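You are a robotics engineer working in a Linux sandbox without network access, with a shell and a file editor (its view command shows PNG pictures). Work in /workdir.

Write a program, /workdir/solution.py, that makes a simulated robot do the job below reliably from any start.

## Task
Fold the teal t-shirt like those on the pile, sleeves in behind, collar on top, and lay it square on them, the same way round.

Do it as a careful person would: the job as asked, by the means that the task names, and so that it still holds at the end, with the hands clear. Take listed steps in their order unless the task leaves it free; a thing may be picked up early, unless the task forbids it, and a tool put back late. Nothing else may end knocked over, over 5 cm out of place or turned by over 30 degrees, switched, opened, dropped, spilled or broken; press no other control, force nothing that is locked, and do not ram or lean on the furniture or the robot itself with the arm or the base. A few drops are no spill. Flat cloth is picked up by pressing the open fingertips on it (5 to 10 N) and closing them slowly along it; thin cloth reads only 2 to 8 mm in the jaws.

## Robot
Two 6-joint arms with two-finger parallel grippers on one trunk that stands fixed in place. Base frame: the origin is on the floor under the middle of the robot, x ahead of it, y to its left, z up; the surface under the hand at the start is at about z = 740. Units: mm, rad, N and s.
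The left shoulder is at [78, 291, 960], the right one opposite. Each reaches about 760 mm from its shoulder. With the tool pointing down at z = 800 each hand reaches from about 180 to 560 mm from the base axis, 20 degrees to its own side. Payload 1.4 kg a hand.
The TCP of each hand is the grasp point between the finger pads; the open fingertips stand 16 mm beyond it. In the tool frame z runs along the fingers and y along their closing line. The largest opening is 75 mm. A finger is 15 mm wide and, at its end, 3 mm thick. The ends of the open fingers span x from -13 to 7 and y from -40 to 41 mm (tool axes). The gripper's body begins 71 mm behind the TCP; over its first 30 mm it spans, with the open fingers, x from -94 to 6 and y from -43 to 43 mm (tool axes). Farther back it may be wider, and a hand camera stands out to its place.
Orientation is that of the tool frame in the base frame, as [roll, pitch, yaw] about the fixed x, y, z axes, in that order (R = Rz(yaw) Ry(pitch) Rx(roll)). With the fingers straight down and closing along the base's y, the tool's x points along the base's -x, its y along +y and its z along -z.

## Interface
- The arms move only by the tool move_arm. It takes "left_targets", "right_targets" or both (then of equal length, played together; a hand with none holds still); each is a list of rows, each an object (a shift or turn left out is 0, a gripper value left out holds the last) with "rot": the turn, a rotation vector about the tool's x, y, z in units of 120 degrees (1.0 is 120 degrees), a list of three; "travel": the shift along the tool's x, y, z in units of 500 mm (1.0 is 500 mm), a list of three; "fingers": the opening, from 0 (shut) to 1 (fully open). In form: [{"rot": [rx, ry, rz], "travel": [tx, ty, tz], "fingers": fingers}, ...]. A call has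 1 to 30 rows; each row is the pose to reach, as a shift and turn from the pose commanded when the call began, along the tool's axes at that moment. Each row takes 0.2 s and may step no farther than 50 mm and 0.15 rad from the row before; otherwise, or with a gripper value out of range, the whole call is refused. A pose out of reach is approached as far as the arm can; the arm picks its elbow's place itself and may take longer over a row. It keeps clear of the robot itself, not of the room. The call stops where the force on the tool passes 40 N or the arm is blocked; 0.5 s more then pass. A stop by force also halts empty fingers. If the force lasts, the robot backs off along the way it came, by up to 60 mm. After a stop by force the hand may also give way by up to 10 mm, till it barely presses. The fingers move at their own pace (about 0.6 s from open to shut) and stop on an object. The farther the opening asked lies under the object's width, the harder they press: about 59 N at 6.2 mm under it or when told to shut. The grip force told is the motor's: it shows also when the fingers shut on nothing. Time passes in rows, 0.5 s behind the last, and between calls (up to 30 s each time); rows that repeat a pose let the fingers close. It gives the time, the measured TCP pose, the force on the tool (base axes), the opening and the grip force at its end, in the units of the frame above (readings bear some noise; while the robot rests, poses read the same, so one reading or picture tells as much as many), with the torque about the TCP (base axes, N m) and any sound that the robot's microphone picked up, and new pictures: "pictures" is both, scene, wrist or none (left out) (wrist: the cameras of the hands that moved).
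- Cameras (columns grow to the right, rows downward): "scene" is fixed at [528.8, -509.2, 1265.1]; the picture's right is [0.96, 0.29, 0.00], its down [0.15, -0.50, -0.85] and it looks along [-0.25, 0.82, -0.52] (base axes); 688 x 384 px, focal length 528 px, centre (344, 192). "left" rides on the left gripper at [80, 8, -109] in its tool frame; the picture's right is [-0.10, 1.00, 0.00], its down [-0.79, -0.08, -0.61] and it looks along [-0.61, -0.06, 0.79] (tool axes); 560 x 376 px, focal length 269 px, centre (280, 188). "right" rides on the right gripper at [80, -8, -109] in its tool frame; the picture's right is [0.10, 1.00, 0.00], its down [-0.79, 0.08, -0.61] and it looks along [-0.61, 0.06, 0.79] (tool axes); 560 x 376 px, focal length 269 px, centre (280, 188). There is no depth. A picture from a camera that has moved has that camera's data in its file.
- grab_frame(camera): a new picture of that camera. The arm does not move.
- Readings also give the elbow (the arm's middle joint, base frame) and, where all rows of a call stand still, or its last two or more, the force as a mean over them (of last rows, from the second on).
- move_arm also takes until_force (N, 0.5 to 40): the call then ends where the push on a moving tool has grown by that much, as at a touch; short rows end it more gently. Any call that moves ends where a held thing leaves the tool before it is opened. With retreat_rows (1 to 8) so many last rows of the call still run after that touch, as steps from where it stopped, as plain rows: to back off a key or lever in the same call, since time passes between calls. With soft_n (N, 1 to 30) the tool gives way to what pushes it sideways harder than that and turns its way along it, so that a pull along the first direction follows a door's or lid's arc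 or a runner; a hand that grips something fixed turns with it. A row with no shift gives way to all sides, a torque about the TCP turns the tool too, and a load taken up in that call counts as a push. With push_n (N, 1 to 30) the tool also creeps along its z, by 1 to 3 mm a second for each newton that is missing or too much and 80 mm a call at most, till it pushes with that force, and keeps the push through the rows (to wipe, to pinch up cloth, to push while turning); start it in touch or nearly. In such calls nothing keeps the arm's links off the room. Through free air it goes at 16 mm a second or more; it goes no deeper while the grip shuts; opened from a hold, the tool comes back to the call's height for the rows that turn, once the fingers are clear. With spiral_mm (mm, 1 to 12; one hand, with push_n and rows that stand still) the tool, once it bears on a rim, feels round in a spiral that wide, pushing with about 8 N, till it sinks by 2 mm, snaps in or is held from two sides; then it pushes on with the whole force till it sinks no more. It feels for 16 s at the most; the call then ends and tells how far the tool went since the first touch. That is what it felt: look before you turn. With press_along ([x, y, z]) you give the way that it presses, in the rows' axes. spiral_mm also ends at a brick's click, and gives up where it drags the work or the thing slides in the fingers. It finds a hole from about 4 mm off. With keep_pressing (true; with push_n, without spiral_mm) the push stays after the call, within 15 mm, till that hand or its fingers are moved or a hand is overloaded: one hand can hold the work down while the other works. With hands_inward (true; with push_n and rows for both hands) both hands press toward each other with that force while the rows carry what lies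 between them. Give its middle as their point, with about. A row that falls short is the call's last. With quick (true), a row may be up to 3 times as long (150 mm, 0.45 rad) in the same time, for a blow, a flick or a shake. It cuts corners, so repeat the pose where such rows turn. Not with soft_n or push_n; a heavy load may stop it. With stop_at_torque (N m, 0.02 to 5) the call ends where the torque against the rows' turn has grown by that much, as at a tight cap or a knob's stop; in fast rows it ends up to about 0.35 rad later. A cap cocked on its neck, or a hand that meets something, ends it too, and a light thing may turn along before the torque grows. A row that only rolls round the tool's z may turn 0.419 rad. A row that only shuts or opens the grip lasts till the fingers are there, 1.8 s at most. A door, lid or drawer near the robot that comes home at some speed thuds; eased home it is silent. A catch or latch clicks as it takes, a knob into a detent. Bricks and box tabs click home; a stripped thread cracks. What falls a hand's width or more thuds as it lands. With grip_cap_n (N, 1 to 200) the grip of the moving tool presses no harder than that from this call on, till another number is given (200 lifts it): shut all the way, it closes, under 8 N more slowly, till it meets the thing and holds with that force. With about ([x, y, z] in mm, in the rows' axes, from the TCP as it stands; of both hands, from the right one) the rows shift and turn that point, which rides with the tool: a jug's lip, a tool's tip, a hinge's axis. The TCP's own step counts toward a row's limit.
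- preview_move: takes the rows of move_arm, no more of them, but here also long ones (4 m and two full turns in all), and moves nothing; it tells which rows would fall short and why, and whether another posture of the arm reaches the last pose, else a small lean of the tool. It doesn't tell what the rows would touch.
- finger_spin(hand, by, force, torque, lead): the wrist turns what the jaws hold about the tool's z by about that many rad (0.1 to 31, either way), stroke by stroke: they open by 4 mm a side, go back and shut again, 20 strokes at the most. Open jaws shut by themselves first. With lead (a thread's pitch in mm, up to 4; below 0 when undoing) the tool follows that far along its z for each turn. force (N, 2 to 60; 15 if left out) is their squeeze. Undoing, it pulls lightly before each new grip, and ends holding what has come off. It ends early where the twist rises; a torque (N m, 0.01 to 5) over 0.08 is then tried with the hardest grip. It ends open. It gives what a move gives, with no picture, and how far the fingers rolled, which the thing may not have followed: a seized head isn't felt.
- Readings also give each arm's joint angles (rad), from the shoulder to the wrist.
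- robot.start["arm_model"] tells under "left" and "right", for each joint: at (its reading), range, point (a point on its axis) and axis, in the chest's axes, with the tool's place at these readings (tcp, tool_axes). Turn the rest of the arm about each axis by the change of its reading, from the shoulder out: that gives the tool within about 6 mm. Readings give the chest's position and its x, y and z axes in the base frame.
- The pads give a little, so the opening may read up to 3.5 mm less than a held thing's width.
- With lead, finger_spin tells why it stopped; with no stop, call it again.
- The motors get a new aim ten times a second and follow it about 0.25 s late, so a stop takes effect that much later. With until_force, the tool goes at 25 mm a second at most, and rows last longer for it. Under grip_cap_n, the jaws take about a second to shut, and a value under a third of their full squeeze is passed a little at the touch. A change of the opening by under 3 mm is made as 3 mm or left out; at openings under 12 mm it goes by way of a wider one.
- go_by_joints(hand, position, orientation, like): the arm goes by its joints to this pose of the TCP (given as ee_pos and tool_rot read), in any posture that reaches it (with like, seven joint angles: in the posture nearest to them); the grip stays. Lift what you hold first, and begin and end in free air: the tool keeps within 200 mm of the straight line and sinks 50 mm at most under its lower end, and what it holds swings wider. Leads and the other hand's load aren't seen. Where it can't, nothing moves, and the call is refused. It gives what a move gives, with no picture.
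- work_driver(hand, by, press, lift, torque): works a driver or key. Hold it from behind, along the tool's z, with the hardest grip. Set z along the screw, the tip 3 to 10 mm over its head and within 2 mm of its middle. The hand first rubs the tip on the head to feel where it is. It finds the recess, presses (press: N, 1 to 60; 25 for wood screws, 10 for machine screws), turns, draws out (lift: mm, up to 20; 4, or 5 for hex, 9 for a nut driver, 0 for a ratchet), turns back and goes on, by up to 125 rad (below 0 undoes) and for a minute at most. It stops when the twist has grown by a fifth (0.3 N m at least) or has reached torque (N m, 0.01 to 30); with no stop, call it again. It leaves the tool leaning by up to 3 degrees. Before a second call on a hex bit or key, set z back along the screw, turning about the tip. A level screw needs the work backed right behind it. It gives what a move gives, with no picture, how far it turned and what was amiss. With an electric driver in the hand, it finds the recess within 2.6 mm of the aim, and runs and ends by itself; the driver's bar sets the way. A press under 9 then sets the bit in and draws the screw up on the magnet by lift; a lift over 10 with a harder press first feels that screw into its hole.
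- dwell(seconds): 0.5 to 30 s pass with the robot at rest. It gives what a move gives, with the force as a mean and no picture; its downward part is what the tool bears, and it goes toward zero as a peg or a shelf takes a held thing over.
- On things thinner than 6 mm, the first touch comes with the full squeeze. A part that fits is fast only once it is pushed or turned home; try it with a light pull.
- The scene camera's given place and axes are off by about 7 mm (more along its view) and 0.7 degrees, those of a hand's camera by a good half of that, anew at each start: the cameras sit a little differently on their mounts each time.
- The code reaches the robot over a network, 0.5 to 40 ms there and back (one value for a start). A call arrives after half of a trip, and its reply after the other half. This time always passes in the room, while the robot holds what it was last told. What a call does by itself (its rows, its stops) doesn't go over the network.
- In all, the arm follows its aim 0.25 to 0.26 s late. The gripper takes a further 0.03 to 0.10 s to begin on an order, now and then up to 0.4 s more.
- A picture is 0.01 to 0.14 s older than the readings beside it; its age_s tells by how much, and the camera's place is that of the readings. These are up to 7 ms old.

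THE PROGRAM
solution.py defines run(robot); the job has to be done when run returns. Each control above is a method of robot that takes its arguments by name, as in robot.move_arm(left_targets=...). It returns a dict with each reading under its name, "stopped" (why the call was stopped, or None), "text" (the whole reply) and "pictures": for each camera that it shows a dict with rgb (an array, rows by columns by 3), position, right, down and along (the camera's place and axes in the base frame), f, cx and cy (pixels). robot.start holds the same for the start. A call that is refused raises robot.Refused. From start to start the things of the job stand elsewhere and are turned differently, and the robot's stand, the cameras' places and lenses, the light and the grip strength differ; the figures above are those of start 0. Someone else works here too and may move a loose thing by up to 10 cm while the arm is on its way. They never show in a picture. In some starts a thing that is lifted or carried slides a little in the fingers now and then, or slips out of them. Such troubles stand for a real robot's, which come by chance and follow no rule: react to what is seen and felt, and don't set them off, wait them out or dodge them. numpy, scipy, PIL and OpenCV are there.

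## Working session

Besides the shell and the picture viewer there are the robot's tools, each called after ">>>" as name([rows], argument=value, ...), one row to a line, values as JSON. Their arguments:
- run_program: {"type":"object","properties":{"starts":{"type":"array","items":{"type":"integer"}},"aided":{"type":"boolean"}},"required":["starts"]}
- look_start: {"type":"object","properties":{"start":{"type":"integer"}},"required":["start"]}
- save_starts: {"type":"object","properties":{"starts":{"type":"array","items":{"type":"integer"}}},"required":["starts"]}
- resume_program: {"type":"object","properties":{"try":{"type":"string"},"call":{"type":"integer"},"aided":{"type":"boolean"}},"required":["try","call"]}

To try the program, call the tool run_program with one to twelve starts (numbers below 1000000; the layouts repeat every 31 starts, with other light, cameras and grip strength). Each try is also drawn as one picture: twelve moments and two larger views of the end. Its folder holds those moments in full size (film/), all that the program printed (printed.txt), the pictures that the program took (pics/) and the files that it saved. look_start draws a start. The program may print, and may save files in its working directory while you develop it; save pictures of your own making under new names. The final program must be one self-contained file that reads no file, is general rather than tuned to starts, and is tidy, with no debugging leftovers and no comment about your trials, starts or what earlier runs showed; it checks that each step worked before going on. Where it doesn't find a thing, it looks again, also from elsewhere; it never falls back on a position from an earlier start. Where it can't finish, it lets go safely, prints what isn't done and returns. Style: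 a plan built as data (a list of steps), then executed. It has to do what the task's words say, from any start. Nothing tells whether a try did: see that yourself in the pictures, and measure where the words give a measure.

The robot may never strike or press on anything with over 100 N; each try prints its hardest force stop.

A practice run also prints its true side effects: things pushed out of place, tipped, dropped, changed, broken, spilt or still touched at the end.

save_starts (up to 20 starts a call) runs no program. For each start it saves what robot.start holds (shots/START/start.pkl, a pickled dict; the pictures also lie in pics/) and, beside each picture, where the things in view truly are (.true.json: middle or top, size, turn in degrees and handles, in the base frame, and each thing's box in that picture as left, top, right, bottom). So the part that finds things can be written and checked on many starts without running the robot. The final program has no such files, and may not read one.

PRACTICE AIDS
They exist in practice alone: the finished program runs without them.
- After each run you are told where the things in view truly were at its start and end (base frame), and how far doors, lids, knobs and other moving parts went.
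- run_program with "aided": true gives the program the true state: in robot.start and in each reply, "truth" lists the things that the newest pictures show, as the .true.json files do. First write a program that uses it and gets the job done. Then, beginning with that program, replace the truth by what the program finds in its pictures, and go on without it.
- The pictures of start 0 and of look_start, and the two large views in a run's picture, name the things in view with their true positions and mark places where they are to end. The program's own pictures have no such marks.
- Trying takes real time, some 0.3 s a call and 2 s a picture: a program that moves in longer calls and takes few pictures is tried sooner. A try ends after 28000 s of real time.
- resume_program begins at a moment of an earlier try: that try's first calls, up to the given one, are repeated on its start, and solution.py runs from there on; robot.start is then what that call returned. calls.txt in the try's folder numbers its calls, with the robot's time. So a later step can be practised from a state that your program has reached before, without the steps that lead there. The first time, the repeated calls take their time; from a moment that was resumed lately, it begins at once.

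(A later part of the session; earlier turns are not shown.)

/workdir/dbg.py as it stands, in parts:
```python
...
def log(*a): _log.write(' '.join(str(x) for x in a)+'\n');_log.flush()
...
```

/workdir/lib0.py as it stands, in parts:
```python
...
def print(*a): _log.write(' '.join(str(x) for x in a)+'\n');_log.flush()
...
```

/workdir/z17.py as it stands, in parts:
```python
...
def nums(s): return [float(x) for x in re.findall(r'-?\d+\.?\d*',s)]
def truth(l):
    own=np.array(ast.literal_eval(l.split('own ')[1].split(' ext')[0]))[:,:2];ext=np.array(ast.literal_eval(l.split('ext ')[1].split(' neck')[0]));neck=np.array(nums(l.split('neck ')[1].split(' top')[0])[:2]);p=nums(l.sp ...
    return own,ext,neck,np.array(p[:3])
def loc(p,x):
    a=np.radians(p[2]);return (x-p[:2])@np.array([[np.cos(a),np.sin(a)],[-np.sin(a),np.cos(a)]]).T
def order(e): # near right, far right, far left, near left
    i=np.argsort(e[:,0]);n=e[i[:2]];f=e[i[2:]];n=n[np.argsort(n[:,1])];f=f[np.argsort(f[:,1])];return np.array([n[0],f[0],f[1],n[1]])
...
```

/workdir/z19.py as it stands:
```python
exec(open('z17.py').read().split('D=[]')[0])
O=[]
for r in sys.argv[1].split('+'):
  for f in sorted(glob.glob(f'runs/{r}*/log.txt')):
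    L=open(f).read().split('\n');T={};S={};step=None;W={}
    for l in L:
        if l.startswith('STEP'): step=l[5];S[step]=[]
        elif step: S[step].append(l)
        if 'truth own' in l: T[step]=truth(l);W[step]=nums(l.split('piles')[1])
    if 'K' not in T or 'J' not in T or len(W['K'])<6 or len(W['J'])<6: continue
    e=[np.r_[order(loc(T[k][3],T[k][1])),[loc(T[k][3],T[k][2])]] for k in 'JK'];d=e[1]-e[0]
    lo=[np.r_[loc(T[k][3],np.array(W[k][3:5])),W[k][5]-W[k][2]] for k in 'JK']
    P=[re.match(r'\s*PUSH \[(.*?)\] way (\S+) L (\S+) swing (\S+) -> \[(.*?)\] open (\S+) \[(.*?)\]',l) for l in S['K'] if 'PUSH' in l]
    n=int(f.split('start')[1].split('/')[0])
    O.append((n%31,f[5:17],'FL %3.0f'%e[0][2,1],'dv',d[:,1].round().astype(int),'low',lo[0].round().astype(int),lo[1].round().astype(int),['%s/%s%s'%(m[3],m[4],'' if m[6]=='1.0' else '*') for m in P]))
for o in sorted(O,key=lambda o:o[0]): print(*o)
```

>>> run_program(starts=[205,236,267,224,255,226,245,225,246,233,234,239], aided=true)

```text
start 205: the program ran to its end; ended at 360 s after 151 calls; force stops 0; side effects: none; picture: runs/078_start205/film.png
truly, at the start (base frame, mm): teal t-shirt middle [521.0, -55.0, 742.0], its own corners (two of the hem, then the upper outer ends) [[300.0, 125.0, 742.0], [280.0, -207.0, 742.0], [620.0, -314.0, 743.0], [651.0, 189.0, 743.0]], the middle of its top edge [724.0, -68.0, 742.0], 100% lying open; folded teal t-shirt middle [480.0, -586.0, 771.0], turned -102.0 degrees; folded teal t-shirt middle [490.0, -588.0, 750.0], turned -104.0 degrees
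truly, at the end (base frame, mm): teal t-shirt middle [467.0, -577.0, 793.0], its own corners (two of the hem, then the upper outer ends) [[569.0, -550.0, 788.0], [546.0, -618.0, 790.0], [531.0, -534.0, 795.0], [506.0, -631.0, 791.0]], the middle of its top edge [577.0, -608.0, 783.0], 28% lying open; folded teal t-shirt middle [478.0, -584.0, 771.0], turned -103.0 degrees; folded teal t-shirt middle [488.0, -591.0, 750.0], turned -105.0 degrees

start 236: the program ran to its end; ended at 341 s after 140 calls; force stops 0; side effects: none; picture: runs/078_start236/film.png
truly, at the start (base frame, mm): teal t-shirt middle [521.0, -55.0, 742.0], its own corners (two of the hem, then the upper outer ends) [[300.0, 125.0, 742.0], [280.0, -207.0, 742.0], [620.0, -314.0, 743.0], [651.0, 189.0, 743.0]], the middle of its top edge [724.0, -68.0, 742.0], 100% lying open; folded teal t-shirt middle [480.0, -586.0, 771.0], turned -102.0 degrees; folded teal t-shirt middle [490.0, -588.0, 750.0], turned -104.0 degrees
truly, at the end (base frame, mm): teal t-shirt middle [467.0, -572.0, 793.0], its own corners (two of the hem, then the upper outer ends) [[552.0, -564.0, 792.0], [558.0, -597.0, 789.0], [540.0, -524.0, 797.0], [511.0, -635.0, 791.0]], the middle of its top edge [582.0, -577.0, 783.0], 27% lying open; folded teal t-shirt middle [481.0, -587.0, 771.0], turned -101.0 degrees; folded teal t-shirt middle [492.0, -596.0, 750.0], turned -102.0 degrees

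start 267: the program ran to its end; ended at 312 s after 131 calls; force stops 0; side effects: none; picture: runs/078_start267/film.png
truly, at the start (base frame, mm): teal t-shirt middle [521.0, -55.0, 742.0], its own corners (two of the hem, then the upper outer ends) [[300.0, 125.0, 742.0], [280.0, -207.0, 742.0], [620.0, -314.0, 743.0], [651.0, 189.0, 743.0]], the middle of its top edge [724.0, -68.0, 742.0], 100% lying open; folded teal t-shirt middle [480.0, -586.0, 771.0], turned -102.0 degrees; folded teal t-shirt middle [490.0, -588.0, 750.0], turned -104.0 degrees
truly, at the end (base frame, mm): teal t-shirt middle [465.0, -582.0, 793.0], its own corners (two of the hem, then the upper outer ends) [[569.0, -552.0, 786.0], [546.0, -618.0, 790.0], [540.0, -535.0, 798.0], [515.0, -650.0, 793.0]], the middle of its top edge [579.0, -596.0, 783.0], 27% lying open; folded teal t-shirt middle [469.0, -587.0, 771.0], turned -99.0 degrees; folded teal t-shirt middle [480.0, -597.0, 750.0], turned -101.0 degrees

start 224: the program ran to its end; ended at 288 s after 120 calls; force stops 0; side effects: none; picture: runs/078_start224/film.png
truly, at the start (base frame, mm): teal t-shirt middle [474.0, -114.0, 742.0], its own corners (two of the hem, then the upper outer ends) [[230.0, 34.0, 742.0], [256.0, -298.0, 742.0], [608.0, -356.0, 743.0], [569.0, 147.0, 743.0]], the middle of its top edge [676.0, -98.0, 742.0], 100% lying open; folded teal t-shirt middle [388.0, -578.0, 771.0], turned -63.0 degrees; folded teal t-shirt middle [394.0, -574.0, 750.0], turned -66.0 degrees
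truly, at the end (base frame, mm): teal t-shirt middle [397.0, -561.0, 794.0], its own corners (two of the hem, then the upper outer ends) [[446.0, -464.0, 787.0], [475.0, -534.0, 790.0], [409.0, -480.0, 797.0], [455.0, -512.0, 788.0]], the middle of its top edge [481.0, -482.0, 783.0], 28% lying open; folded teal t-shirt middle [407.0, -559.0, 771.0], turned -54.0 degrees; folded teal t-shirt middle [413.0, -557.0, 750.0], turned -56.0 degrees

start 255: the program ran to its end; ended at 325 s after 135 calls; force stops 1, the hardest at 40 N; side effects: none; picture: runs/078_start255/film.png
truly, at the start (base frame, mm): teal t-shirt middle [474.0, -114.0, 742.0], its own corners (two of the hem, then the upper outer ends) [[230.0, 34.0, 742.0], [256.0, -298.0, 742.0], [608.0, -356.0, 743.0], [569.0, 147.0, 743.0]], the middle of its top edge [676.0, -98.0, 742.0], 100% lying open; folded teal t-shirt middle [388.0, -578.0, 771.0], turned -63.0 degrees; folded teal t-shirt middle [394.0, -574.0, 750.0], turned -66.0 degrees
truly, at the end (base frame, mm): teal t-shirt middle [387.0, -571.0, 793.0], its own corners (two of the hem, then the upper outer ends) [[425.0, -444.0, 783.0], [480.0, -558.0, 788.0], [409.0, -487.0, 794.0], [446.0, -578.0, 790.0]], the middle of its top edge [482.0, -505.0, 783.0], 30% lying open; folded teal t-shirt middle [397.0, -575.0, 771.0], turned -60.0 degrees; folded teal t-shirt middle [402.0, -570.0, 750.0], turned -60.0 degrees

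start 226: the program ran to its end; ended at 321 s after 138 calls; force stops 0; side effects: none; picture: runs/078_start226/film.png
truly, at the start (base frame, mm): teal t-shirt middle [451.0, -116.0, 742.0], its own corners (two of the hem, then the upper outer ends) [[220.0, 52.0, 742.0], [219.0, -281.0, 742.0], [564.0, -369.0, 743.0], [567.0, 136.0, 743.0]], the middle of its top edge [654.0, -117.0, 742.0], 100% lying open; folded teal t-shirt middle [498.0, -509.0, 771.0], turned -56.0 degrees; folded teal t-shirt middle [503.0, -504.0, 750.0], turned -59.0 degrees
truly, at the end (base frame, mm): teal t-shirt middle [503.0, -496.0, 794.0], its own corners (two of the hem, then the upper outer ends) [[534.0, -394.0, 788.0], [584.0, -455.0, 788.0], [505.0, -414.0, 801.0], [586.0, -486.0, 792.0]], the middle of its top edge [581.0, -417.0, 783.0], 27% lying open; folded teal t-shirt middle [511.0, -493.0, 771.0], turned -48.0 degrees; folded teal t-shirt middle [520.0, -490.0, 750.0], turned -50.0 degrees

start 245: the program ran to its end; ended at 342 s after 145 calls; force stops 0; side effects: none; picture: runs/078_start245/film.png
truly, at the start (base frame, mm): teal t-shirt middle [491.0, -72.0, 742.0], its own corners (two of the hem, then the upper outer ends) [[227.0, 35.0, 742.0], [305.0, -288.0, 742.0], [661.0, -291.0, 743.0], [544.0, 200.0, 743.0]], the middle of its top edge [688.0, -25.0, 742.0], 100% lying open
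truly, at the end (base frame, mm): teal t-shirt middle [455.0, -631.0, 794.0], its own corners (two of the hem, then the upper outer ends) [[543.0, -565.0, 789.0], [537.0, -661.0, 787.0], [515.0, -566.0, 797.0], [535.0, -662.0, 790.0]], the middle of its top edge [569.0, -599.0, 783.0], 29% lying open; folded teal t-shirt middle [461.0, -623.0, 771.0], turned -73.0 degrees; folded teal t-shirt middle [472.0, -619.0, 750.0], turned -75.0 degrees

start 225: the program ran to its end; ended at 314 s after 129 calls; force stops 0; side effects: none; picture: runs/078_start225/film.png
truly, at the start (base frame, mm): teal t-shirt middle [431.0, 91.0, 742.0], its own corners (two of the hem, then the upper outer ends) [[177.0, 220.0, 742.0], [228.0, -109.0, 742.0], [583.0, -141.0, 743.0], [505.0, 358.0, 743.0]], the middle of its top edge [631.0, 122.0, 742.0], 100% lying open; folded teal t-shirt middle [394.0, -436.0, 771.0], turned -62.0 degrees; folded teal t-shirt middle [400.0, -432.0, 750.0], turned -64.0 degrees
truly, at the end (base frame, mm): teal t-shirt middle [396.0, -457.0, 793.0], its own corners (two of the hem, then the upper outer ends) [[461.0, -393.0, 791.0], [488.0, -444.0, 788.0], [439.0, -387.0, 792.0], [470.0, -484.0, 796.0]], the middle of its top edge [494.0, -395.0, 783.0], 28% lying open; folded teal t-shirt middle [396.0, -443.0, 771.0], turned -60.0 degrees; folded teal t-shirt middle [404.0, -446.0, 750.0], turned -60.0 degrees; workshop tees sign middle [730.0, -500.0, 776.0], turned -106.0 degrees

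start 246: the program ran to its end; ended at 258 s after 109 calls; force stops 0; side effects: none; picture: runs/078_start246/film.png
truly, at the start (base frame, mm): teal t-shirt middle [471.0, 99.0, 742.0], its own corners (two of the hem, then the upper outer ends) [[253.0, 282.0, 742.0], [228.0, -50.0, 742.0], [567.0, -162.0, 743.0], [604.0, 342.0, 743.0]], the middle of its top edge [673.0, 83.0, 742.0], 100% lying open; folded teal t-shirt middle [482.0, -442.0, 771.0], turned -100.0 degrees; folded teal t-shirt middle [491.0, -444.0, 750.0], turned -103.0 degrees
truly, at the end (base frame, mm): teal t-shirt middle [462.0, -443.0, 793.0], its own corners (two of the hem, then the upper outer ends) [[560.0, -436.0, 787.0], [540.0, -486.0, 791.0], [524.0, -405.0, 791.0], [489.0, -517.0, 795.0]], the middle of its top edge [575.0, -476.0, 783.0], 28% lying open; folded teal t-shirt middle [477.0, -442.0, 771.0], turned -100.0 degrees; folded teal t-shirt middle [488.0, -452.0, 750.0], turned -101.0 degrees

start 233: the program ran to its end; ended at 250 s after 106 calls; force stops 0; side effects: none; picture: runs/078_start233/film.png
truly, at the start (base frame, mm): teal t-shirt middle [559.0, -33.0, 742.0], its own corners (two of the hem, then the upper outer ends) [[278.0, 16.0, 742.0], [423.0, -284.0, 742.0], [772.0, -211.0, 743.0], [552.0, 244.0, 743.0]], the middle of its top edge [741.0, 55.0, 742.0], 100% lying open; folded teal t-shirt middle [392.0, -545.0, 771.0], turned -96.0 degrees; folded teal t-shirt middle [402.0, -548.0, 750.0], turned -98.0 degrees
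truly, at the end (base frame, mm): teal t-shirt middle [392.0, -540.0, 793.0], its own corners (two of the hem, then the upper outer ends) [[487.0, -508.0, 786.0], [473.0, -575.0, 789.0], [450.0, -490.0, 795.0], [448.0, -608.0, 793.0]], the middle of its top edge [506.0, -574.0, 783.0], 28% lying open; folded teal t-shirt middle [401.0, -544.0, 771.0], turned -98.0 degrees; folded teal t-shirt middle [410.0, -552.0, 750.0], turned -99.0 degrees

start 234: the program ran to its end; ended at 216 s after 91 calls; force stops 0; side effects: none; picture: runs/078_start234/film.png
truly, at the start (base frame, mm): teal t-shirt middle [417.0, -103.0, 742.0], its own corners (two of the hem, then the upper outer ends) [[185.0, 63.0, 742.0], [186.0, -270.0, 742.0], [532.0, -355.0, 743.0], [531.0, 150.0, 743.0]], the middle of its top edge [620.0, -103.0, 742.0], 100% lying open; folded teal t-shirt middle [329.0, -536.0, 771.0], turned -116.0 degrees; folded teal t-shirt middle [338.0, -532.0, 750.0], turned -119.0 degrees
truly, at the end (base frame, mm): teal t-shirt middle [323.0, -530.0, 792.0], its own corners (two of the hem, then the upper outer ends) [[412.0, -554.0, 791.0], [381.0, -596.0, 790.0], [397.0, -512.0, 795.0], [343.0, -609.0, 791.0]], the middle of its top edge [426.0, -582.0, 783.0], 28% lying open; folded teal t-shirt middle [333.0, -535.0, 771.0], turned -120.0 degrees; folded teal t-shirt middle [336.0, -536.0, 750.0], turned -120.0 degrees

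start 239: the program ran to its end; ended at 292 s after 126 calls; force stops 0; side effects: none; picture: runs/078_start239/film.png
truly, at the start (base frame, mm): teal t-shirt middle [494.0, 66.0, 742.0], its own corners (two of the hem, then the upper outer ends) [[263.0, 233.0, 742.0], [262.0, -100.0, 742.0], [608.0, -186.0, 743.0], [609.0, 318.0, 743.0]], the middle of its top edge [697.0, 66.0, 742.0], 100% lying open
truly, at the end (base frame, mm): teal t-shirt middle [487.0, -366.0, 794.0], its own corners (two of the hem, then the upper outer ends) [[571.0, -365.0, 791.0], [562.0, -410.0, 790.0], [544.0, -323.0, 791.0], [523.0, -439.0, 799.0]], the middle of its top edge [604.0, -383.0, 783.0], 28% lying open; folded teal t-shirt middle [503.0, -365.0, 771.0], turned -100.0 degrees; folded teal t-shirt middle [517.0, -370.0, 750.0], turned -100.0 degrees
```

```bash
cd /workdir; python3 z19.py 078; python3 gw.py '078*' K 6 | cut -c1-190; python3 z17.py 078 | head -1; grep -B5 -A3 "passed its limit" runs/078_start255/log.txt | cut -c1-190; cat runs/078*/printed.txt
```

```text
7 078_start224 FL 113 dv [-2 -6 -8 -1 -7] low [12  5 -1] [ 6 -2 -2] ['180/-22', '240/30', '90/14*']
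7 078_start255 FL 115 dv [-3  0 -8 -3  0] low [13  6  0] [7 2 0] ['240/-22', '186/32', '60/18*', '50/4*']
8 078_start225 FL  81 dv [-1  0  0 -1  0] low [10  6  0] [ 5 -7  0] ['180/-32', '124/36', '60/11*', '37/0']
9 078_start226 FL 107 dv [-1  1  0  0  1] low [15  2 -3] [ 9 -4 -2] ['150/0', '190/14', '94/12*']
16 078_start233 FL  86 dv [ 2 -1  0  2 -1] low [13  5  0] [10 -7 -1] ['469/-15']
17 078_start234 FL  94 dv [1 2 1 1 2] low [12  5  0] [3 1 0] ['462/-38']
19 078_start205 FL 106 dv [-1 -2 -9 -1 -2] low [16  1 -5] [11 -5 -2] ['240/7', '290/-37']
19 078_start236 FL 117 dv [ 1 -1 -4  1  0] low [15  0 -3] [13 -7 -1] ['270/8', '263/-31']
19 078_start267 FL 105 dv [ 1 -2 -3  2 -2] low [15  1 -3] [12 -8 -2] ['270/0', '230/-22']
22 078_start239 FL  90 dv [-2 -1  0 -2  0] low [15  5 -1] [15 -2  0] ['120/36', '192/-52']
28 078_start245 FL  92 dv [-3 -3 -3 -3 -3] low [13  3 -3] [12  1 -2] ['240/-14', '185/17', '90/12*', '27/-6*']
29 078_start246 FL  78 dv [ 0 -3 -3 -1 -3] low [14  2 -3] [13 -8 -1] ['120/22', '255/-38']
078_start205 ext -118, -75   99, -89   89,  98 -111,  88 neck  102,  -1 top 817 fit    4,  -4 -1.8 | low   11,  -5  -2 | pile 478,-584,-13 home 480,-586,-12
078_start224 ext -113, -81  108, -70   90, 105 -117,  69 neck  105,  19 top 815 fit    3,  -2  1.3 | low    6,  -2  -2 | pile 407,-559,36 home 388,-578,27
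078_start225 ext -110, -84   88,-115  104,  81 -110,  75 neck  109,  -7 top 814 fit    6,  -7 -2.0 | low    5,  -7   0 | pile 396,-443,30 home 394,-436,28
078_start226 ext -109, -74  104, -84   81, 107 -115,  66 neck  103,  10 top 819 fit    8,  -2  0.6 | low    9,  -4  -2 | pile 511,-493,42 home 498,-509,34
078_start233 ext -114, -77  101, -94  102,  86 -110,  80 neck  108, -15 top 814 fit    9,  -4 -0.8 | low   10,  -7  -1 | pile 401,-544,-8 home 392,-545,-6
078_start234 ext -116, -82   97, -90   93,  95 -112,  78 neck  104,   6 top 810 fit    6,  -4 -0.0 | low    3,   1   0 | pile 333,-535,-30 home 329,-536,-26
078_start236 ext -104, -78  103, -71   76, 114 -124,  83 neck   97,  29 top 813 fit    2,  -2  0.7 | low   13,  -7  -1 | pile 481,-587,-11 home 480,-586,-12
078_start239 ext -118, -77   95, -89   99,  90 -115,  88 neck  103,  -0 top 813 fit    3,  -0 -0.1 | low   15,  -2   0 | pile 503,-365,-10 home 498,-373,-26
078_start245 ext -116, -74   93,-108  103,  89 -103,  73 neck  110,  -9 top 818 fit    4,  -9 -2.9 | low   12,   1  -2 | pile 461,-623,17 home 454,-630,22
078_start246 ext -122, -78   87,-103  106,  74 -105,  91 neck  102, -16 top 811 fit    3,  -6 -4.5 | low   13,  -8  -1 | pile 477,-442,-10 home 482,-442,-10
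078_start255 ext -113, -72  110, -79   87, 107 -109,  83 neck  109,  18 top 814 fit    4,   1  1.6 | low    7,   2   0 | pile 397,-575,30 home 388,-578,27
078_start267 ext -108, -78  106, -87   95, 101 -112,  72 neck  110,   8 top 816 fit    7,  -3 -0.9 | low   12,  -8  -2 | pile 469,-587,-9 home 480,-586,-12
12 {'far': '4.9±12.8', 'near': '1.2±5.0', 'neck': '4.7±13.6', 'farK': '2.7±11.9', 'neckK': '3.4±13.6', 't_far': '-12.8±12.2', 't_near': '-4.7±7.2', 't_neck': '-13.3±13.8', 't_edge': '-7.0±4.5', 'e_v': '-7.4±5.0', 'e_ang': '-2.0±1.1', 'e_neck': '-1.6±4.7', 'e_fr': '0.2±1.0', 'e_end': '-4.8±6.8', 'dg': '-0.0±1.1', 'h_du': '-0.5±5.2', 'h_v': '-0.4±2.4', 'p_ang': '-0.6±1.1', 'p_v': '0.1±1.7', 'gap': '166.7±7.9'}
  PUSH [ 356.7 -499.     7.2] way -90 L 60 swing 18 -> [ 373.3 -556.4   25.2] open 0.05 [ 288.  -415.9  740.    67.2  -14.     0. ] tilts [-14, -14, -14, -14, -14, -14] | truth 353,-494,9 36
   c115 t276   | l 378,381,981,-20,15,1 lag -2,1,1,0,0,1 F-1,-1,-1 g74.8
   c116 t280   | r 287,-385,851,67,-13,-0 lag 3,1,2,-0,1,-0 F0,-0,2 g3.7
   c117 t282   | r 287,-386,748,67,-13,-0 lag 3,-0,1,-0,1,-0 F2,0,2 g3.7
   c118 t284   | r 287,-387,739,68,-15,-0 lag 3,-1,14,1,-1,-0 F-3,5,18 g4.1
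  NOTE 119 ['stopped in row 6 (right hand): the force on the tool passed its limit at 40 N (the readings are from after the stop); the commanded pose is now the measured one']
   c119 t286   | r 278,-435,742,73,-13,2 lag 0,0,0,0,0,0 F-2,0,2 g3.7
   c120 t286   | r 266,-410,751,73,-14,2 lag 1,-3,-2,-0,-0,-0 F4,0,-3 g3.7
   c121 t288   | r 266,-409,917,73,-14,2 lag -0,1,-3,0,-0,0 F0,0,-2 g3.7
```

View /workdir/pics/m.png

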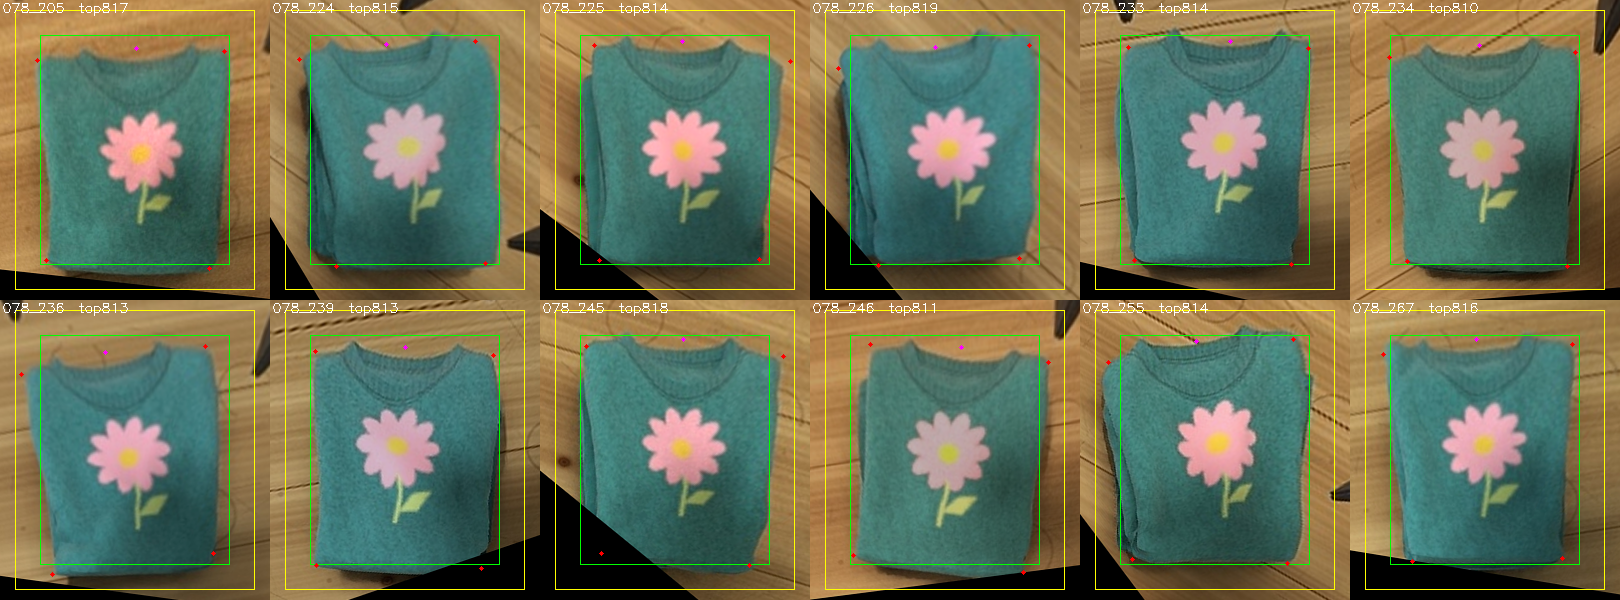

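```bash
cd /workdir; cat > z21.py <<'E'
exec(open('z17.py').read().split('D=[]')[0])
D=[]
for r in sys.argv[1].split('+'):
  for f in sorted(glob.glob(f'runs/{r}*/log.txt')):
    L=open(f).read().split('\n');T={};S={};step=None
    for l in L:
        if l.startswith('STEP'): step=l[5];S[step]=[]
        elif step: S[step].append(l)
        if 'truth own' in l: T[step]=truth(l)
    if 'J' not in T or 'I' not in T: continue
    pI=T['I'][3];eI=order(loc(pI,T['I'][1]));nI=loc(pI,T['I'][2]);eJ=order(loc(T['J'][3],T['J'][1]));nJ=loc(T['J'][3],T['J'][2])
    g=[l for l in S['G'] if 'locate' in l][-1];b=nums(g.split('box')[1]);fr=nums(g.split('[')[1].split(']')[0])
    gp=[l for l in S['H']+S['I'] if 'locate' in l][-1];pe=np.array(nums(gp.split('box')[1])[:3]);pf=nums(gp.split('[')[1].split(']')[0]);run=int(f[5:8])
    if run>=78: a=np.radians(pf[2]);pe=np.r_[np.array(pf[:2])+((pf[3]+pf[6])/2+446)/2*np.array([np.cos(a),np.sin(a)]),pf[2]]
    car=[l for l in S['J'] if '| l' in l and '| r' in l and float(l.split('| r')[0].split(' g')[1])<10 and float(l.split('| r')[1].split(' g')[1])<10]
    G=lambda l:[float(x.split(' g')[1]) for x in l.split('| ')[1:]];H=lambda l:[np.array(nums(x)[:3]) for x in l.split('| ')[1:]]
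    gl,gr=G(car[-1]);hl,hr=[loc(pI,h[:2]) for h in H(car[-1])];zl,zr=[h[2] for h in H(car[-1])]
    i0=len(car)-4;pl,pr=[loc(pI,h[:2]) for h in H(car[i0])];ol,orr=[loc(pI,h[:2]) for h in H(car[-2])];ozl,ozr=[h[2] for h in H(car[-2])]
    a=np.radians(fr[2]);neck_est=np.array(fr[:2])+434*np.array([np.cos(a),np.sin(a)])
    lt=[float(l.split()[-1]) for l in S['J'] if 'landing_turn' in l];lt=lt[-1] if lt else -1.5
    mI=eI[[0,3]].mean(0);mJ=eJ[[0,3]].mean(0);ang=lambda d:np.degrees(np.arctan2(d[1],d[0]))
    D.append(dict(n=f[5:17],neck=nJ[1],far=(eJ[1,1]+eJ[2,1])/2,near=mJ[1],lt=lt,dg=gl-gr,e_neck=loc(np.array(b[:3]),neck_est)[1],p_ang=pe[2]-pI[2],p_v=loc(pI,pe[:2])[1],
      b_ang=b[2]-pI[2],b_v=loc(pI,np.array(b[:2]))[1],t_dir=ang(nI-mI),t_near=mI[1],e_end=fr[6]-fr[3],t_edge=eI[0,0]-eI[3,0],pick_a=ang(pl-pr)-90,over_a=ang(ol-orr)-90,land_a=ang(hl-hr)-90,h_v=(hl[1]+hr[1])/2,odz=ozl-ozr,dz=zl-zr,
      pick_v=(pl[1]+pr[1])/2-mI[1],tries=len(car)-4))
K=[k for k in D[0] if k!='n'];X={k:np.array([d[k] for d in D]) for k in K}
if __name__=='__main__':
  print(len(D),{k:'%.1f±%.1f'%(X[k].mean(),X[k].std()) for k in K})
  print(' '*12,' '.join('%6s'%k for k in K))
  for d in sorted(D,key=lambda d:d['neck']):
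    if d['n'][:3] in sys.argv[2]: print(d['n'],' '.join('%6.1f'%d[k] for k in K))
  print({k:round(float(np.corrcoef(X['neck'],X[k])[0,1]),2) for k in K[3:]})
  import itertools
  for pool in (K[3:],['lt','dg','e_neck','e_end','b_ang','b_v']):
    for n in (1,2,3,4,5):
        best=[]
        for c in itertools.combinations(pool,n):
            A=np.c_[[X[k] for k in c]+[np.ones(len(D))]].T;H=A@np.linalg.pinv(A);e=(X['neck']-H@X['neck'])/(1-np.diag(H));best.append((e.std(),c,np.linalg.lstsq(A,X['neck'],rcond=None)[0]))
        print(*['%.1f %s %s'%b for b in sorted(best,key=lambda b:b[0])[:2]],sep=' | ')
E
python3 z21.py 06[3-9]+078 067,069,078
```

```text
63 {'neck': '2.5±11.0', 'far': '3.6±9.2', 'near': '0.7±4.4', 'lt': '-1.4±0.9', 'dg': '0.5±1.0', 'e_neck': '-1.2±5.8', 'p_ang': '-0.2±0.9', 'p_v': '0.8±2.2', 'b_ang': '-1.9±1.5', 'b_v': '-6.7±8.4', 't_dir': '-1.7±2.5', 't_near': '-2.0±5.7', 'e_end': '-3.6±8.6', 't_edge': '-6.3±6.1', 'pick_a': '-2.2±2.8', 'over_a': '-2.9±2.1', 'land_a': '-1.5±2.1', 'h_v': '-0.7±2.4', 'odz': '-1.8±2.9', 'dz': '4.4±2.1', 'pick_v': '-4.1±4.1', 'tries': '0.0±0.0'}
               neck    far   near     lt     dg e_neck  p_ang    p_v  b_ang    b_v  t_dir t_near  e_end t_edge pick_a over_a land_a    h_v    odz     dz pick_v  tries
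069_start205  -20.9  -10.1   -2.3   -0.6    1.3  -11.8   -3.9   -4.8   -5.9  -26.3   -9.4  -11.5    5.1  -17.8   -6.3   -5.0   -5.5    1.3    0.0    4.0   -4.8    0.0
078_start233  -14.3   -3.4   -0.3    1.1   -0.4  -12.0    1.3    4.7    1.3    8.7   -4.6    1.9   -6.9   -9.3    1.1   -1.9   -1.0    2.1    0.0    3.0   -2.1    0.0
069_start236  -13.8   -3.1    4.0    1.2    0.3  -14.0   -2.1   -4.0   -3.2  -15.5   -5.7   -5.6   19.0   -3.5   -5.6   -1.2   -0.1   -2.4   -3.0    4.0   -9.3    0.0
078_start246  -13.1  -11.5    6.7   -3.7    2.6   -4.8   -0.7    0.9   -2.4   -8.1   -2.7   -0.9    0.9  -11.7   -5.5   -7.3   -6.1    0.5   -2.0    3.0  -10.2    0.0
067_start152   -9.2    0.9    1.4   -2.0    0.0    2.9   -1.2   -2.1   -1.4   -6.3   -2.0   -4.1   -6.0   -7.9   -0.2   -3.5   -2.1   -1.6   -4.0    7.0   -2.3    0.0
078_start225   -7.5  -17.4   -3.8   -3.6    0.5    6.9    0.2    1.0   -2.0    0.2    0.2    6.3    0.6   -3.7    3.9   -1.0    0.8   -2.4   -1.0    7.0   -3.6    0.0
078_start245   -5.5   -6.5    2.4   -1.4   -0.3    1.3   -2.2    2.0   -3.8  -18.1   -4.0   -1.7  -21.7   -9.9   -3.7   -5.9   -2.9    3.1   -2.0    6.0   -1.6    0.0
067_start143   -5.3   -0.6    4.6   -2.7    0.7    1.0   -1.0    1.1   -3.3  -14.8   -1.8   -4.9   -7.1   -5.3   -1.5   -2.1    0.1    0.5   -4.0    5.0   -8.1    0.0
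067_start174   -4.9    0.1   -2.0   -1.3    1.2  -10.2   -2.0   -1.1   -4.9  -26.1   -5.7  -15.1   10.7  -13.2   -4.7   -2.9   -2.7   -0.4   -1.0    5.0   -7.7    0.0
067_start149   -4.5    0.8   -0.8   -1.0   -0.7    0.1   -0.3    0.8   -1.7   -5.0   -2.5   -1.0    0.4   -3.1    1.4   -2.0    2.0    0.3    4.0    4.0   -3.8    0.0
067_start164   -3.1    3.2    8.8   -1.2    1.8  -12.5   -0.8    3.5   -2.6   -9.4   -5.4   -2.5   11.0   -8.4   -3.9   -2.5   -3.0    3.2   -3.0    6.0   -5.3    0.0
069_start267   -0.6    5.0   -4.7   -1.1   -0.4   -0.7   -0.4   -0.9   -3.4  -17.3   -2.2  -13.4   -4.2   -3.7   -4.2   -1.1   -2.5   -2.9   -1.0    5.0   -3.6    0.0
078_start239   -0.4    0.6    7.7   -3.0    1.2    0.2   -1.3    2.5   -4.5  -16.8   -5.1   -6.8    1.8   -8.5    0.5   -2.7   -0.3    2.9   -1.0    2.0   -8.5    0.0
067_start133    0.1   -0.2    8.0   -2.4    0.7    0.3   -1.2    0.1   -3.7  -18.3   -2.9  -10.8  -10.0  -10.0   -5.0   -3.8   -2.5    0.1   -3.0    4.0   -7.4    0.0
078_start205    1.1    9.4    7.9   -1.0    0.2   -4.3   -0.5    5.0   -5.7  -27.2   -4.3  -19.2    2.3   -6.4   -5.0   -2.5   -1.1    3.3    0.0    5.0   -0.6    0.0
067_start183    3.8   10.1   -0.0   -1.7    0.7   -3.9   -0.6   -1.2   -1.2  -10.3   -0.3   -4.3   -8.0   -3.2   -1.5   -3.2   -1.6   -1.7   -3.0    2.0   -4.0    0.0
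078_start234    4.3    0.8   -3.5   -2.5    0.2    3.5   -0.2   -2.1   -1.5   -5.0    1.0    2.2  -13.4  -12.9   -1.1   -2.9   -1.2   -4.6    2.0    3.0   -4.7    0.0
067_start137    4.7   -1.9   -3.3   -3.6    1.6    0.7    0.2    3.2   -1.3    0.5    1.3   -0.8   -4.7    3.6   -3.7   -5.4    0.3   -2.8   -2.0    7.0    1.0    0.0
067_start131    5.9   15.8    2.3   -0.3    1.2  -13.4   -0.3    2.2   -1.7   -5.7   -5.7    2.0    2.9  -14.0   -5.5   -5.4   -1.1    2.3   -3.0    3.0   -3.9    0.0
067_start162    6.5   14.8   -4.9    1.2   -1.1   -9.1    0.3    1.4   -1.6   -6.3   -3.8   -3.7   -4.0  -15.1   -1.1   -1.5    1.6   -0.9    1.0    2.0    6.1    0.0
067_start163    7.3   12.9   -7.8   -2.1   -1.4   10.1    1.1    2.1   -0.3    4.4    0.2    6.4    1.4    6.4    6.2    3.4    5.4   -3.5   -2.0    3.0   -4.0    0.0
067_start132    7.3    5.1   -0.7   -2.0    0.0    1.7    0.2   -0.9   -1.5   -2.4   -0.2    3.6   -2.6   -5.2    0.7   -2.3   -0.0   -3.2   -4.0    4.0   -4.2    0.0
078_start226    9.0   10.8   -3.6    0.6   -1.2   -5.1   -0.9    1.9   -2.9  -14.1   -4.3   -9.5   -3.1  -10.2    1.5    1.4    2.4    2.4   -1.0    5.0   -0.5    0.0
078_start267   10.3    9.6   -4.0   -0.6   -0.4   -3.5   -0.9    0.2   -3.4  -13.5   -2.2   -7.5    0.1   -1.4   -4.3   -1.1   -0.3   -1.6   -2.0   10.0   -4.3    0.0
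078_start255   17.9   17.8    8.3   -1.6    0.0   -2.2   -0.6    3.8   -1.9   -5.0    0.6   -2.2   -6.9   -0.2   -6.5   -4.9   -2.3    2.8    2.0    5.0   -0.7    0.0
078_start224   25.4   24.7   -4.8   -0.5   -1.4    2.3    0.2   -0.1   -0.1   -2.3    1.6   -3.8   -6.6    0.8   -2.3    0.1    2.4   -1.6   -6.0    0.0    4.1    0.0
078_start236   29.2   23.5    1.1   -0.2   -1.0   -1.6    0.1    4.4   -4.2  -24.0   -3.2  -15.8   -4.4  -10.3   -3.5    0.3    0.0    3.1   -5.0    3.0   -6.9    0.0
{'lt': 0.06, 'dg': 0.02, 'e_neck': 0.43, 'p_ang': 0.36, 'p_v': 0.25, 'b_ang': 0.15, 'b_v': 0.15, 't_dir': 0.46, 't_near': 0.07, 'e_end': -0.36, 't_edge': 0.04, 'pick_a': -0.03, 'over_a': 0.32, 'land_a': 0.31, 'h_v': -0.08, 'odz': -0.08, 'dz': 0.04, 'pick_v': 0.12, 'tries': nan}
10.1 ('t_dir',) [2.   5.89] | 10.3 ('e_neck',) [0.81 3.51]
9.6 ('t_dir', 't_edge') [ 2.99 -0.67  3.33] | 9.8 ('e_end', 'over_a') [-0.55  2.1   6.65]
8.6 ('t_dir', 'pick_a', 'over_a') [ 2.47 -2.35  3.13 10.59] | 8.9 ('t_dir', 'pick_a', 'land_a') [ 2.3  -2.24  2.92  5.8 ]
7.9 ('t_dir', 't_edge', 'pick_a', 'over_a') [ 3.41 -0.75 -2.09  3.43  8.93] | 8.0 ('t_dir', 't_edge', 'pick_a', 'land_a') [ 3.32 -0.82 -2.04  3.42  3.56]
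7.3 ('p_v', 't_dir', 't_edge', 'pick_a', 'over_a') [ 1.36  3.37 -0.75 -2.2   3.56  7.88] | 7.6 ('t_dir', 't_edge', 'pick_a', 'over_a', 'land_a') [ 3.43 -0.82 -2.36  2.23  1.88  7.19]
10.3 ('e_neck',) [0.81 3.51] | 10.7 ('e_end',) [-0.46  0.85]
9.9 ('lt', 'e_neck') [4.01 1.1  9.6 ] | 10.3 ('e_neck', 'e_end') [ 0.63 -0.21  2.52]
9.8 ('lt', 'dg', 'e_neck') [ 5.42  2.48  1.24 10.46] | 10.0 ('lt', 'e_neck', 'e_end') [ 3.81  0.97 -0.14  8.63]
10.0 ('lt', 'dg', 'e_neck', 'e_end') [ 5.36  2.42  1.22 -0.02 10.3 ] | 10.0 ('lt', 'dg', 'e_neck', 'b_ang') [ 5.37  2.47  1.22  0.28 10.9 ]
10.2 ('lt', 'dg', 'e_neck', 'b_ang', 'b_v') [ 5.31  2.52  1.22  0.67 -0.07 11.06] | 10.2 ('lt', 'dg', 'e_neck', 'e_end', 'b_ang') [ 5.34  2.44  1.21 -0.01  0.27 10.8 ]
numpy/lib/_function_base_impl.py:3065: RuntimeWarning: invalid value encountered in divide
  c /= stddev[:, None]
numpy/lib/_function_base_impl.py:3066: RuntimeWarning: invalid value encountered in divide
  c /= stddev[None, :]
```

```bash
cd /workdir; cat > z22.py <<'E'
exec(open('z17.py').read().split('D=[]')[0])
import itertools,warnings;warnings.simplefilter('ignore')
D=[]
for r in sys.argv[1].split('+'):
  for f in sorted(glob.glob(f'runs/{r}*/log.txt')):
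    L=open(f).read().split('\n');T={};S={};step=None
    for l in L:
        if l.startswith('STEP'): step=l[5];S[step]=[]
        elif step: S[step].append(l)
        if 'truth own' in l: T[step]=truth(l)
    if 'J' not in T or 'I' not in T: continue
    pI=T['I'][3];eI=order(loc(pI,T['I'][1]));nI=loc(pI,T['I'][2]);eJ=order(loc(T['J'][3],T['J'][1]));nJ=loc(T['J'][3],T['J'][2])
    g=[l for l in S['G'] if 'locate' in l][-1];b=nums(g.split('box')[1]);fr=nums(g.split('[')[1].split(']')[0])
    two=[l for l in S['J'] if '| l' in l and '| r' in l]
    G=lambda l:[float(x.split(' g')[1]) for x in l.split('| ')[1:]];H=lambda l:[np.array(nums(x)[:3]) for x in l.split('| ')[1:]]
    car=[l for l in two if max(G(l))<10];ang=lambda d:np.degrees(np.arctan2(d[1],d[0]))
    def A(l): a,b=[loc(pI,h[:2]) for h in H(l)];return ang(a-b)-90
    def V(l): a,b=[loc(pI,h[:2]) for h in H(l)];return (a[1]+b[1])/2
    up,over,down=car[-3:];i=two.index(up);shut=two[i-1]
    retry=[l for l in S['J'][:S['J'].index(up)] if l.startswith('   c') and not('| l' in l and '| r' in l)]
    k=max(j for j in range(i) if min(G(two[j]))>40);press,hover=two[k],two[k-1]
    a=np.radians(fr[2]);ne=loc(pI,np.array(fr[:2])+434*np.array([np.cos(a),np.sin(a)]))
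    lt=[float(l.split()[-1]) for l in S['J'] if 'landing_turn' in l];lt=lt[-1] if lt else -1.5
    gl,gr=G(up);hl,hr=[loc(pI,h[:2]) for h in H(hover)];mid=(hl+hr)/2
    D.append(dict(n=f[5:17],neck=nJ[1],far=(eJ[1,1]+eJ[2,1])/2,retry=len(retry),lt=lt,dg=gl-gr,dg0=np.subtract(*G(shut)),dg2=np.subtract(*G(down)),e_neck=loc(np.array(b[:3]),np.array(fr[:2])+434*np.array([np.cos(a),np.sin(a)]))[1],
      e_dir=ang(ne-mid),t_dir=ang(nI-mid),t_far=ang(eI[1:3].mean(0)-mid),fr_a=fr[2]-pI[2],b_a=b[2]-pI[2],hover=A(hover),press=A(press),shut=A(shut),up=A(up),over=A(over),down=A(down),v_over=V(over),v_down=V(down),v_shut=V(shut)-mid[1],v0=mid[1],
      zo=H(over)[0][2]-H(over)[1][2],zu=H(up)[0][2]-H(up)[1][2],e_end=fr[6]-fr[3],wl=fr[4]-fr[7],wf=fr[5]-fr[8]))
if 'noretry' in sys.argv: D=[d for d in D if not d['retry']]
K=[k for k in D[0] if k!='n'];X={k:np.array([d[k] for d in D]) for k in K}
print(len(D),{k:'%.1f±%.1f'%(X[k].mean(),X[k].std()) for k in K})
print([(d['n'][4:],d['retry'],round(d['neck'])) for d in D if d['retry']])
for y in ('neck','far'):
  for pool in (K[3:],[k for k in K[3:] if k[:2]!='t_']):
    for n in (1,2,3,4):
        best=[]
        for c in itertools.combinations(pool,n):
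            A=np.c_[[X[k] for k in c]+[np.ones(len(D))]].T;H=A@np.linalg.pinv(A);e=(X[y]-H@X[y])/(1-np.diag(H));best.append((e.std(),c,np.linalg.lstsq(A,X[y],rcond=None)[0]))
        print(y,*['%.1f %s %s'%b for b in sorted(best,key=lambda b:b[0])[:2]],sep=' | ')
for y in ('neck','far'):
  A=np.c_[X['e_neck'],X['dg'],np.ones(len(D))];t=X[y]-3.6*X['lt'];c=np.linalg.lstsq(A,t,rcond=None)[0];print(y,'fixed lt',c,(t-A@c).std(),t.std())
E
python3 z22.py 06[2-9]+078; python3 z22.py 06[2-9]+078 noretry
```

```text
63 {'neck': '2.5±11.0', 'far': '3.6±9.2', 'retry': '0.2±1.3', 'lt': '-1.4±0.9', 'dg': '0.5±1.1', 'dg0': '0.5±1.1', 'dg2': '0.5±1.0', 'e_neck': '-1.2±5.8', 'e_dir': '-2.3±2.5', 't_dir': '-1.6±2.5', 't_far': '-1.3±2.1', 'fr_a': '-1.8±2.8', 'b_a': '-1.9±1.5', 'hover': '-2.0±2.6', 'press': '-3.0±2.7', 'shut': '-2.2±2.8', 'up': '-3.1±2.5', 'over': '-2.9±2.1', 'down': '-1.5±2.1', 'v_over': '-1.7±2.9', 'v_down': '-0.7±2.4', 'v_shut': '-3.5±1.9', 'v0': '-2.6±6.1', 'zo': '-1.8±2.9', 'zu': '-1.2±3.3', 'e_end': '-3.6±8.6', 'wl': '3.7±11.3', 'wf': '2.4±12.3'}
[('start99/', 4, 10), ('start116', 10, 21)]
neck | 10.3 ('t_dir',) [1.89 5.48] | 10.3 ('e_neck',) [0.81 3.51]
neck | 9.6 ('t_dir', 'v_over') [2.42 1.47 8.86] | 9.6 ('e_neck', 'v_over') [1.02 1.43 6.25]
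neck | 8.8 ('t_dir', 'press', 'down') [ 3.3  -3.34  4.13  3.7 ] | 8.8 ('t_dir', 'shut', 'down') [ 2.31 -2.33  3.28  5.9 ]
neck | 8.3 ('t_dir', 'shut', 'down', 'v_down') [ 3.14 -2.68  3.83  1.65  8.4 ] | 8.3 ('t_dir', 'shut', 'over', 'v_over') [ 2.75 -2.14  2.72  1.2  12.09]
neck | 10.3 ('e_neck',) [0.81 3.51] | 10.3 ('wf',) [-0.38  3.41]
neck | 9.6 ('e_neck', 'v_over') [1.02 1.43 6.25] | 9.7 ('v_over', 'wf') [ 1.41 -0.48  6.09]
neck | 9.0 ('e_dir', 'shut', 'over') [ 2.36 -2.63  3.48 12.38] | 9.1 ('e_dir', 'shut', 'down') [ 2.21 -2.56  3.36  7.06]
neck | 8.6 ('e_neck', 'shut', 'up', 'v_over') [ 0.96 -2.16  2.31  1.68  9.05] | 8.6 ('shut', 'up', 'v_over', 'wf') [-2.18  2.33  1.66 -0.45  8.93]
far | 9.0 ('v_over',) [1.05 5.4 ] | 9.1 ('e_end',) [-0.34  2.38]
far | 8.3 ('shut', 'down') [-1.91  2.95  3.76] | 8.5 ('shut', 'over') [-1.72  2.61  7.38]
far | 7.7 ('e_dir', 'shut', 'down') [ 1.33 -2.51  3.15  5.84] | 7.7 ('fr_a', 'shut', 'down') [ 1.16 -2.33  2.86  4.77]
far | 7.3 ('e_dir', 'shut', 'down', 'v_over') [ 1.62 -2.41  2.71  0.98  7.8 ] | 7.4 ('t_far', 'shut', 'down', 'v_down') [ 2.23 -2.42  3.64  1.48  7.67]
far | 9.0 ('v_over',) [1.05 5.4 ] | 9.1 ('e_end',) [-0.34  2.38]
far | 8.3 ('shut', 'down') [-1.91  2.95  3.76] | 8.5 ('shut', 'over') [-1.72  2.61  7.38]
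far | 7.7 ('e_dir', 'shut', 'down') [ 1.33 -2.51  3.15  5.84] | 7.7 ('fr_a', 'shut', 'down') [ 1.16 -2.33  2.86  4.77]
far | 7.3 ('e_dir', 'shut', 'down', 'v_over') [ 1.62 -2.41  2.71  0.98  7.8 ] | 7.4 ('e_dir', 'shut', 'down', 'v_down') [ 1.76 -2.76  3.52  1.1   7.65]
neck fixed lt [1.1  2.04 7.93] 9.14648764732515 11.289551053329909
far fixed lt [0.51 1.74 8.42] 8.129778771048521 8.794260118931007
61 {'neck': '2.1±10.9', 'far': '3.1±8.9', 'retry': '0.0±0.0', 'lt': '-1.4±0.9', 'dg': '0.5±1.0', 'dg0': '0.5±1.0', 'dg2': '0.5±1.0', 'e_neck': '-1.3±5.9', 'e_dir': '-2.4±2.6', 't_dir': '-1.6±2.5', 't_far': '-1.3±2.1', 'fr_a': '-1.8±2.9', 'b_a': '-1.9±1.5', 'hover': '-1.9±2.5', 'press': '-2.9±2.6', 'shut': '-2.1±2.8', 'up': '-3.1±2.5', 'over': '-2.8±2.1', 'down': '-1.4±2.1', 'v_over': '-1.7±2.9', 'v_down': '-0.7±2.3', 'v_shut': '-3.5±1.9', 'v0': '-2.5±6.2', 'zo': '-1.6±2.4', 'zu': '-1.1±2.8', 'e_end': '-3.2±8.4', 'wl': '3.5±11.3', 'wf': '2.5±12.5'}
[]
neck | 10.1 ('t_dir',) [1.9  5.06] | 10.2 ('e_neck',) [0.79 3.13]
neck | 9.2 ('t_dir', 'v_over') [2.47 1.61 8.66] | 9.4 ('e_neck', 'v_over') [1.01 1.55 6.02]
neck | 8.6 ('t_dir', 'press', 'down') [ 3.19 -3.1   4.12  3.87] | 8.7 ('t_dir', 'hover', 'down') [ 2.66 -2.52  3.39  6.36]
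neck | 8.1 ('t_dir', 'shut', 'over', 'v_over') [ 2.71 -1.91  2.77  1.28 12.39] | 8.1 ('t_dir', 'shut', 'down', 'v_down') [ 3.09 -2.46  3.84  1.74  8.5 ]
neck | 10.2 ('e_neck',) [0.79 3.13] | 10.2 ('wf',) [-0.37  3.03]
neck | 9.4 ('e_neck', 'v_over') [1.01 1.55 6.02] | 9.4 ('v_over', 'wf') [ 1.54 -0.47  5.87]
neck | 9.0 ('e_dir', 'shut', 'over') [ 2.22 -2.42  3.48 12.21] | 9.0 ('over', 'e_end', 'wl') [ 2.68 -0.79 -0.36  8.41]
neck | 8.4 ('e_neck', 'shut', 'up', 'v_over') [ 0.91 -1.98  2.34  1.77  9.33] | 8.5 ('shut', 'up', 'v_over', 'wf') [-2.    2.35  1.76 -0.43  9.23]
far | 8.6 ('v_over',) [1.18 5.05] | 8.6 ('down',) [1.57 5.32]
far | 8.0 ('shut', 'down') [-1.68  3.    3.87] | 8.1 ('hover', 'down') [-1.56  2.79  4.12]
far | 7.5 ('b_a', 'shut', 'over') [ 2.5  -2.31  3.26 12.33] | 7.5 ('b_a', 'shut', 'down') [ 2.   -2.25  3.23  6.88]
far | 7.0 ('t_far', 'shut', 'down', 'v_over') [ 1.66 -1.74  2.66  1.11  7.35] | 7.1 ('t_far', 'shut', 'down', 'v_down') [ 2.13 -2.17  3.65  1.52  7.68]
far | 8.6 ('v_over',) [1.18 5.05] | 8.6 ('down',) [1.57 5.32]
far | 8.0 ('shut', 'down') [-1.68  3.    3.87] | 8.1 ('hover', 'down') [-1.56  2.79  4.12]
far | 7.5 ('b_a', 'shut', 'over') [ 2.5  -2.31  3.26 12.33] | 7.5 ('b_a', 'shut', 'down') [ 2.   -2.25  3.23  6.88]
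far | 7.1 ('fr_a', 'shut', 'over', 'v_over') [ 1.33 -1.91  2.44  0.98 10.07] | 7.1 ('e_dir', 'shut', 'down', 'v_over') [ 1.43 -2.11  2.7   1.02  7.65]
neck fixed lt [1.08 1.6  7.91] 9.17816037785529 11.184292044204733
far fixed lt [0.47 0.93 8.39] 7.974123872249915 8.452045061318376
```

```bash
cd /workdir; cat > z23.py <<'E'
exec(open('z17.py').read().split('D=[]')[0])
O=[]
for r in sys.argv[1].split('+'):
  for f in sorted(glob.glob(f'runs/{r}*/log.txt')):
    L=open(f).read().split('\n');step=None
    for i,l in enumerate(L):
        if l.startswith('STEP'): step=l[5]
        if step=='K' and 'PUSH' in l:
            m=re.match(r'\s*PUSH \[(.*?)\] way (\S+) L (\S+) swing (\S+) -> \[(.*?)\] open (\S+) \[(.*?)\]',l)
            R=[];note=''
            for x in L[i+1:i+12]:
                if 'PUSH' in x or '[K' in x and len(R)>4: break
                if 'NOTE' in x: note='STOP' if 'limit' in x else 'reach'
                if '| r' in x: R.append(nums(x.split('| r')[1]))
            if len(R)<4: continue
            fl,e=R[2],R[3]
            O.append((np.hypot(e[0]-60,e[1]+300),e[2]-fl[2],int(f[5:8])>=72 and int(f[5:8]) not in(73,75),f[5:17],m[2],m[3],m[4],m[6],fl[:2],e[:2],fl[14],note))
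for fast in (0,1):
    a=np.array([o[:2] for o in O if o[2]==fast and o[4]=='-90'])
    for lo,hi in((0,280),(280,320),(320,360),(360,420),(420,600)):
        b=a[(a[:,0]>lo)&(a[:,0]<=hi),1]
        if len(b): print('fast' if fast else 'slow',lo,hi,len(b),'%.1f±%.1f'%(b.mean(),b.std()),b.min(),b.max())
for o in O:
    if o[-1] or o[4]!='-90': print(*o)
E
python3 z23.py 06[3-9]+07[2-8]
```

```text
slow 0 280 6 4.0±0.8 3.0 5.0
slow 280 320 7 3.4±0.5 3.0 4.0
slow 320 360 23 3.2±1.1 2.0 6.0
slow 360 420 55 3.2±2.3 0.0 14.0
slow 420 600 20 5.5±2.7 2.0 14.0
fast 0 280 4 3.2±0.4 3.0 4.0
fast 280 320 5 6.4±3.8 3.0 12.0
fast 320 360 9 4.6±3.3 1.0 13.0
fast 360 420 16 2.8±1.2 0.0 5.0
fast 420 600 9 5.1±2.0 2.0 9.0
314.5695471592888 5.0 False 065_start111 90 101 -29 1.0 [386.0, -540.0] [365.0, -377.0] 7.0 
427.0105385116391 3.0 False 065_start115 90 49 -5 1.0 [437.0, -540.0] [453.0, -467.0] 4.0 
423.30249231489296 0.0 False 066_start106 180 92 5 1.0 [574.0, -320.0] [483.0, -316.0] 4.0 
404.00495046471895 1.0 False 066_start106 180 23 3 1.0 [503.0, -303.0] [464.0, -302.0] 4.0 
309.3169895107606 3.0 False 067_start131 -90 98 16 0.05 [319.0, -371.0] [321.0, -466.0] 14.0 STOP
421.0 0.0 False 067_start137 180 79 9 1.0 [560.0, -322.0] [481.0, -300.0] 4.0 
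345.41134897394437 3.0 False 067_start137 90 106 9 1.0 [380.0, -553.0] [382.0, -425.0] 5.0 
336.304921165302 3.0 False 067_start162 -90 90 14 0.05 [327.0, -378.0] [334.0, -495.0] 13.0 STOP
294.0153057240388 3.0 True 077_start131 -90 217 29 1.0 [394.0, -148.0] [351.0, -258.0] 8.0 STOP
292.03082029128365 12.0 True 077_start131 -90 96 17 0.05 [322.0, -372.0] [321.0, -431.0] 13.0 STOP
329.13371143047624 13.0 True 077_start131 -90 63 9 0.05 [329.0, -406.0] [340.0, -473.0] 15.0 STOP
456.72420562085387 2.0 True 078_start225 90 37 0 1.0 [479.0, -575.0] [454.0, -531.0] 3.0 
256.4156781478075 3.0 True 078_start255 -90 60 18 0.05 [287.0, -387.0] [278.0, -435.0] 18.0 STOP
```

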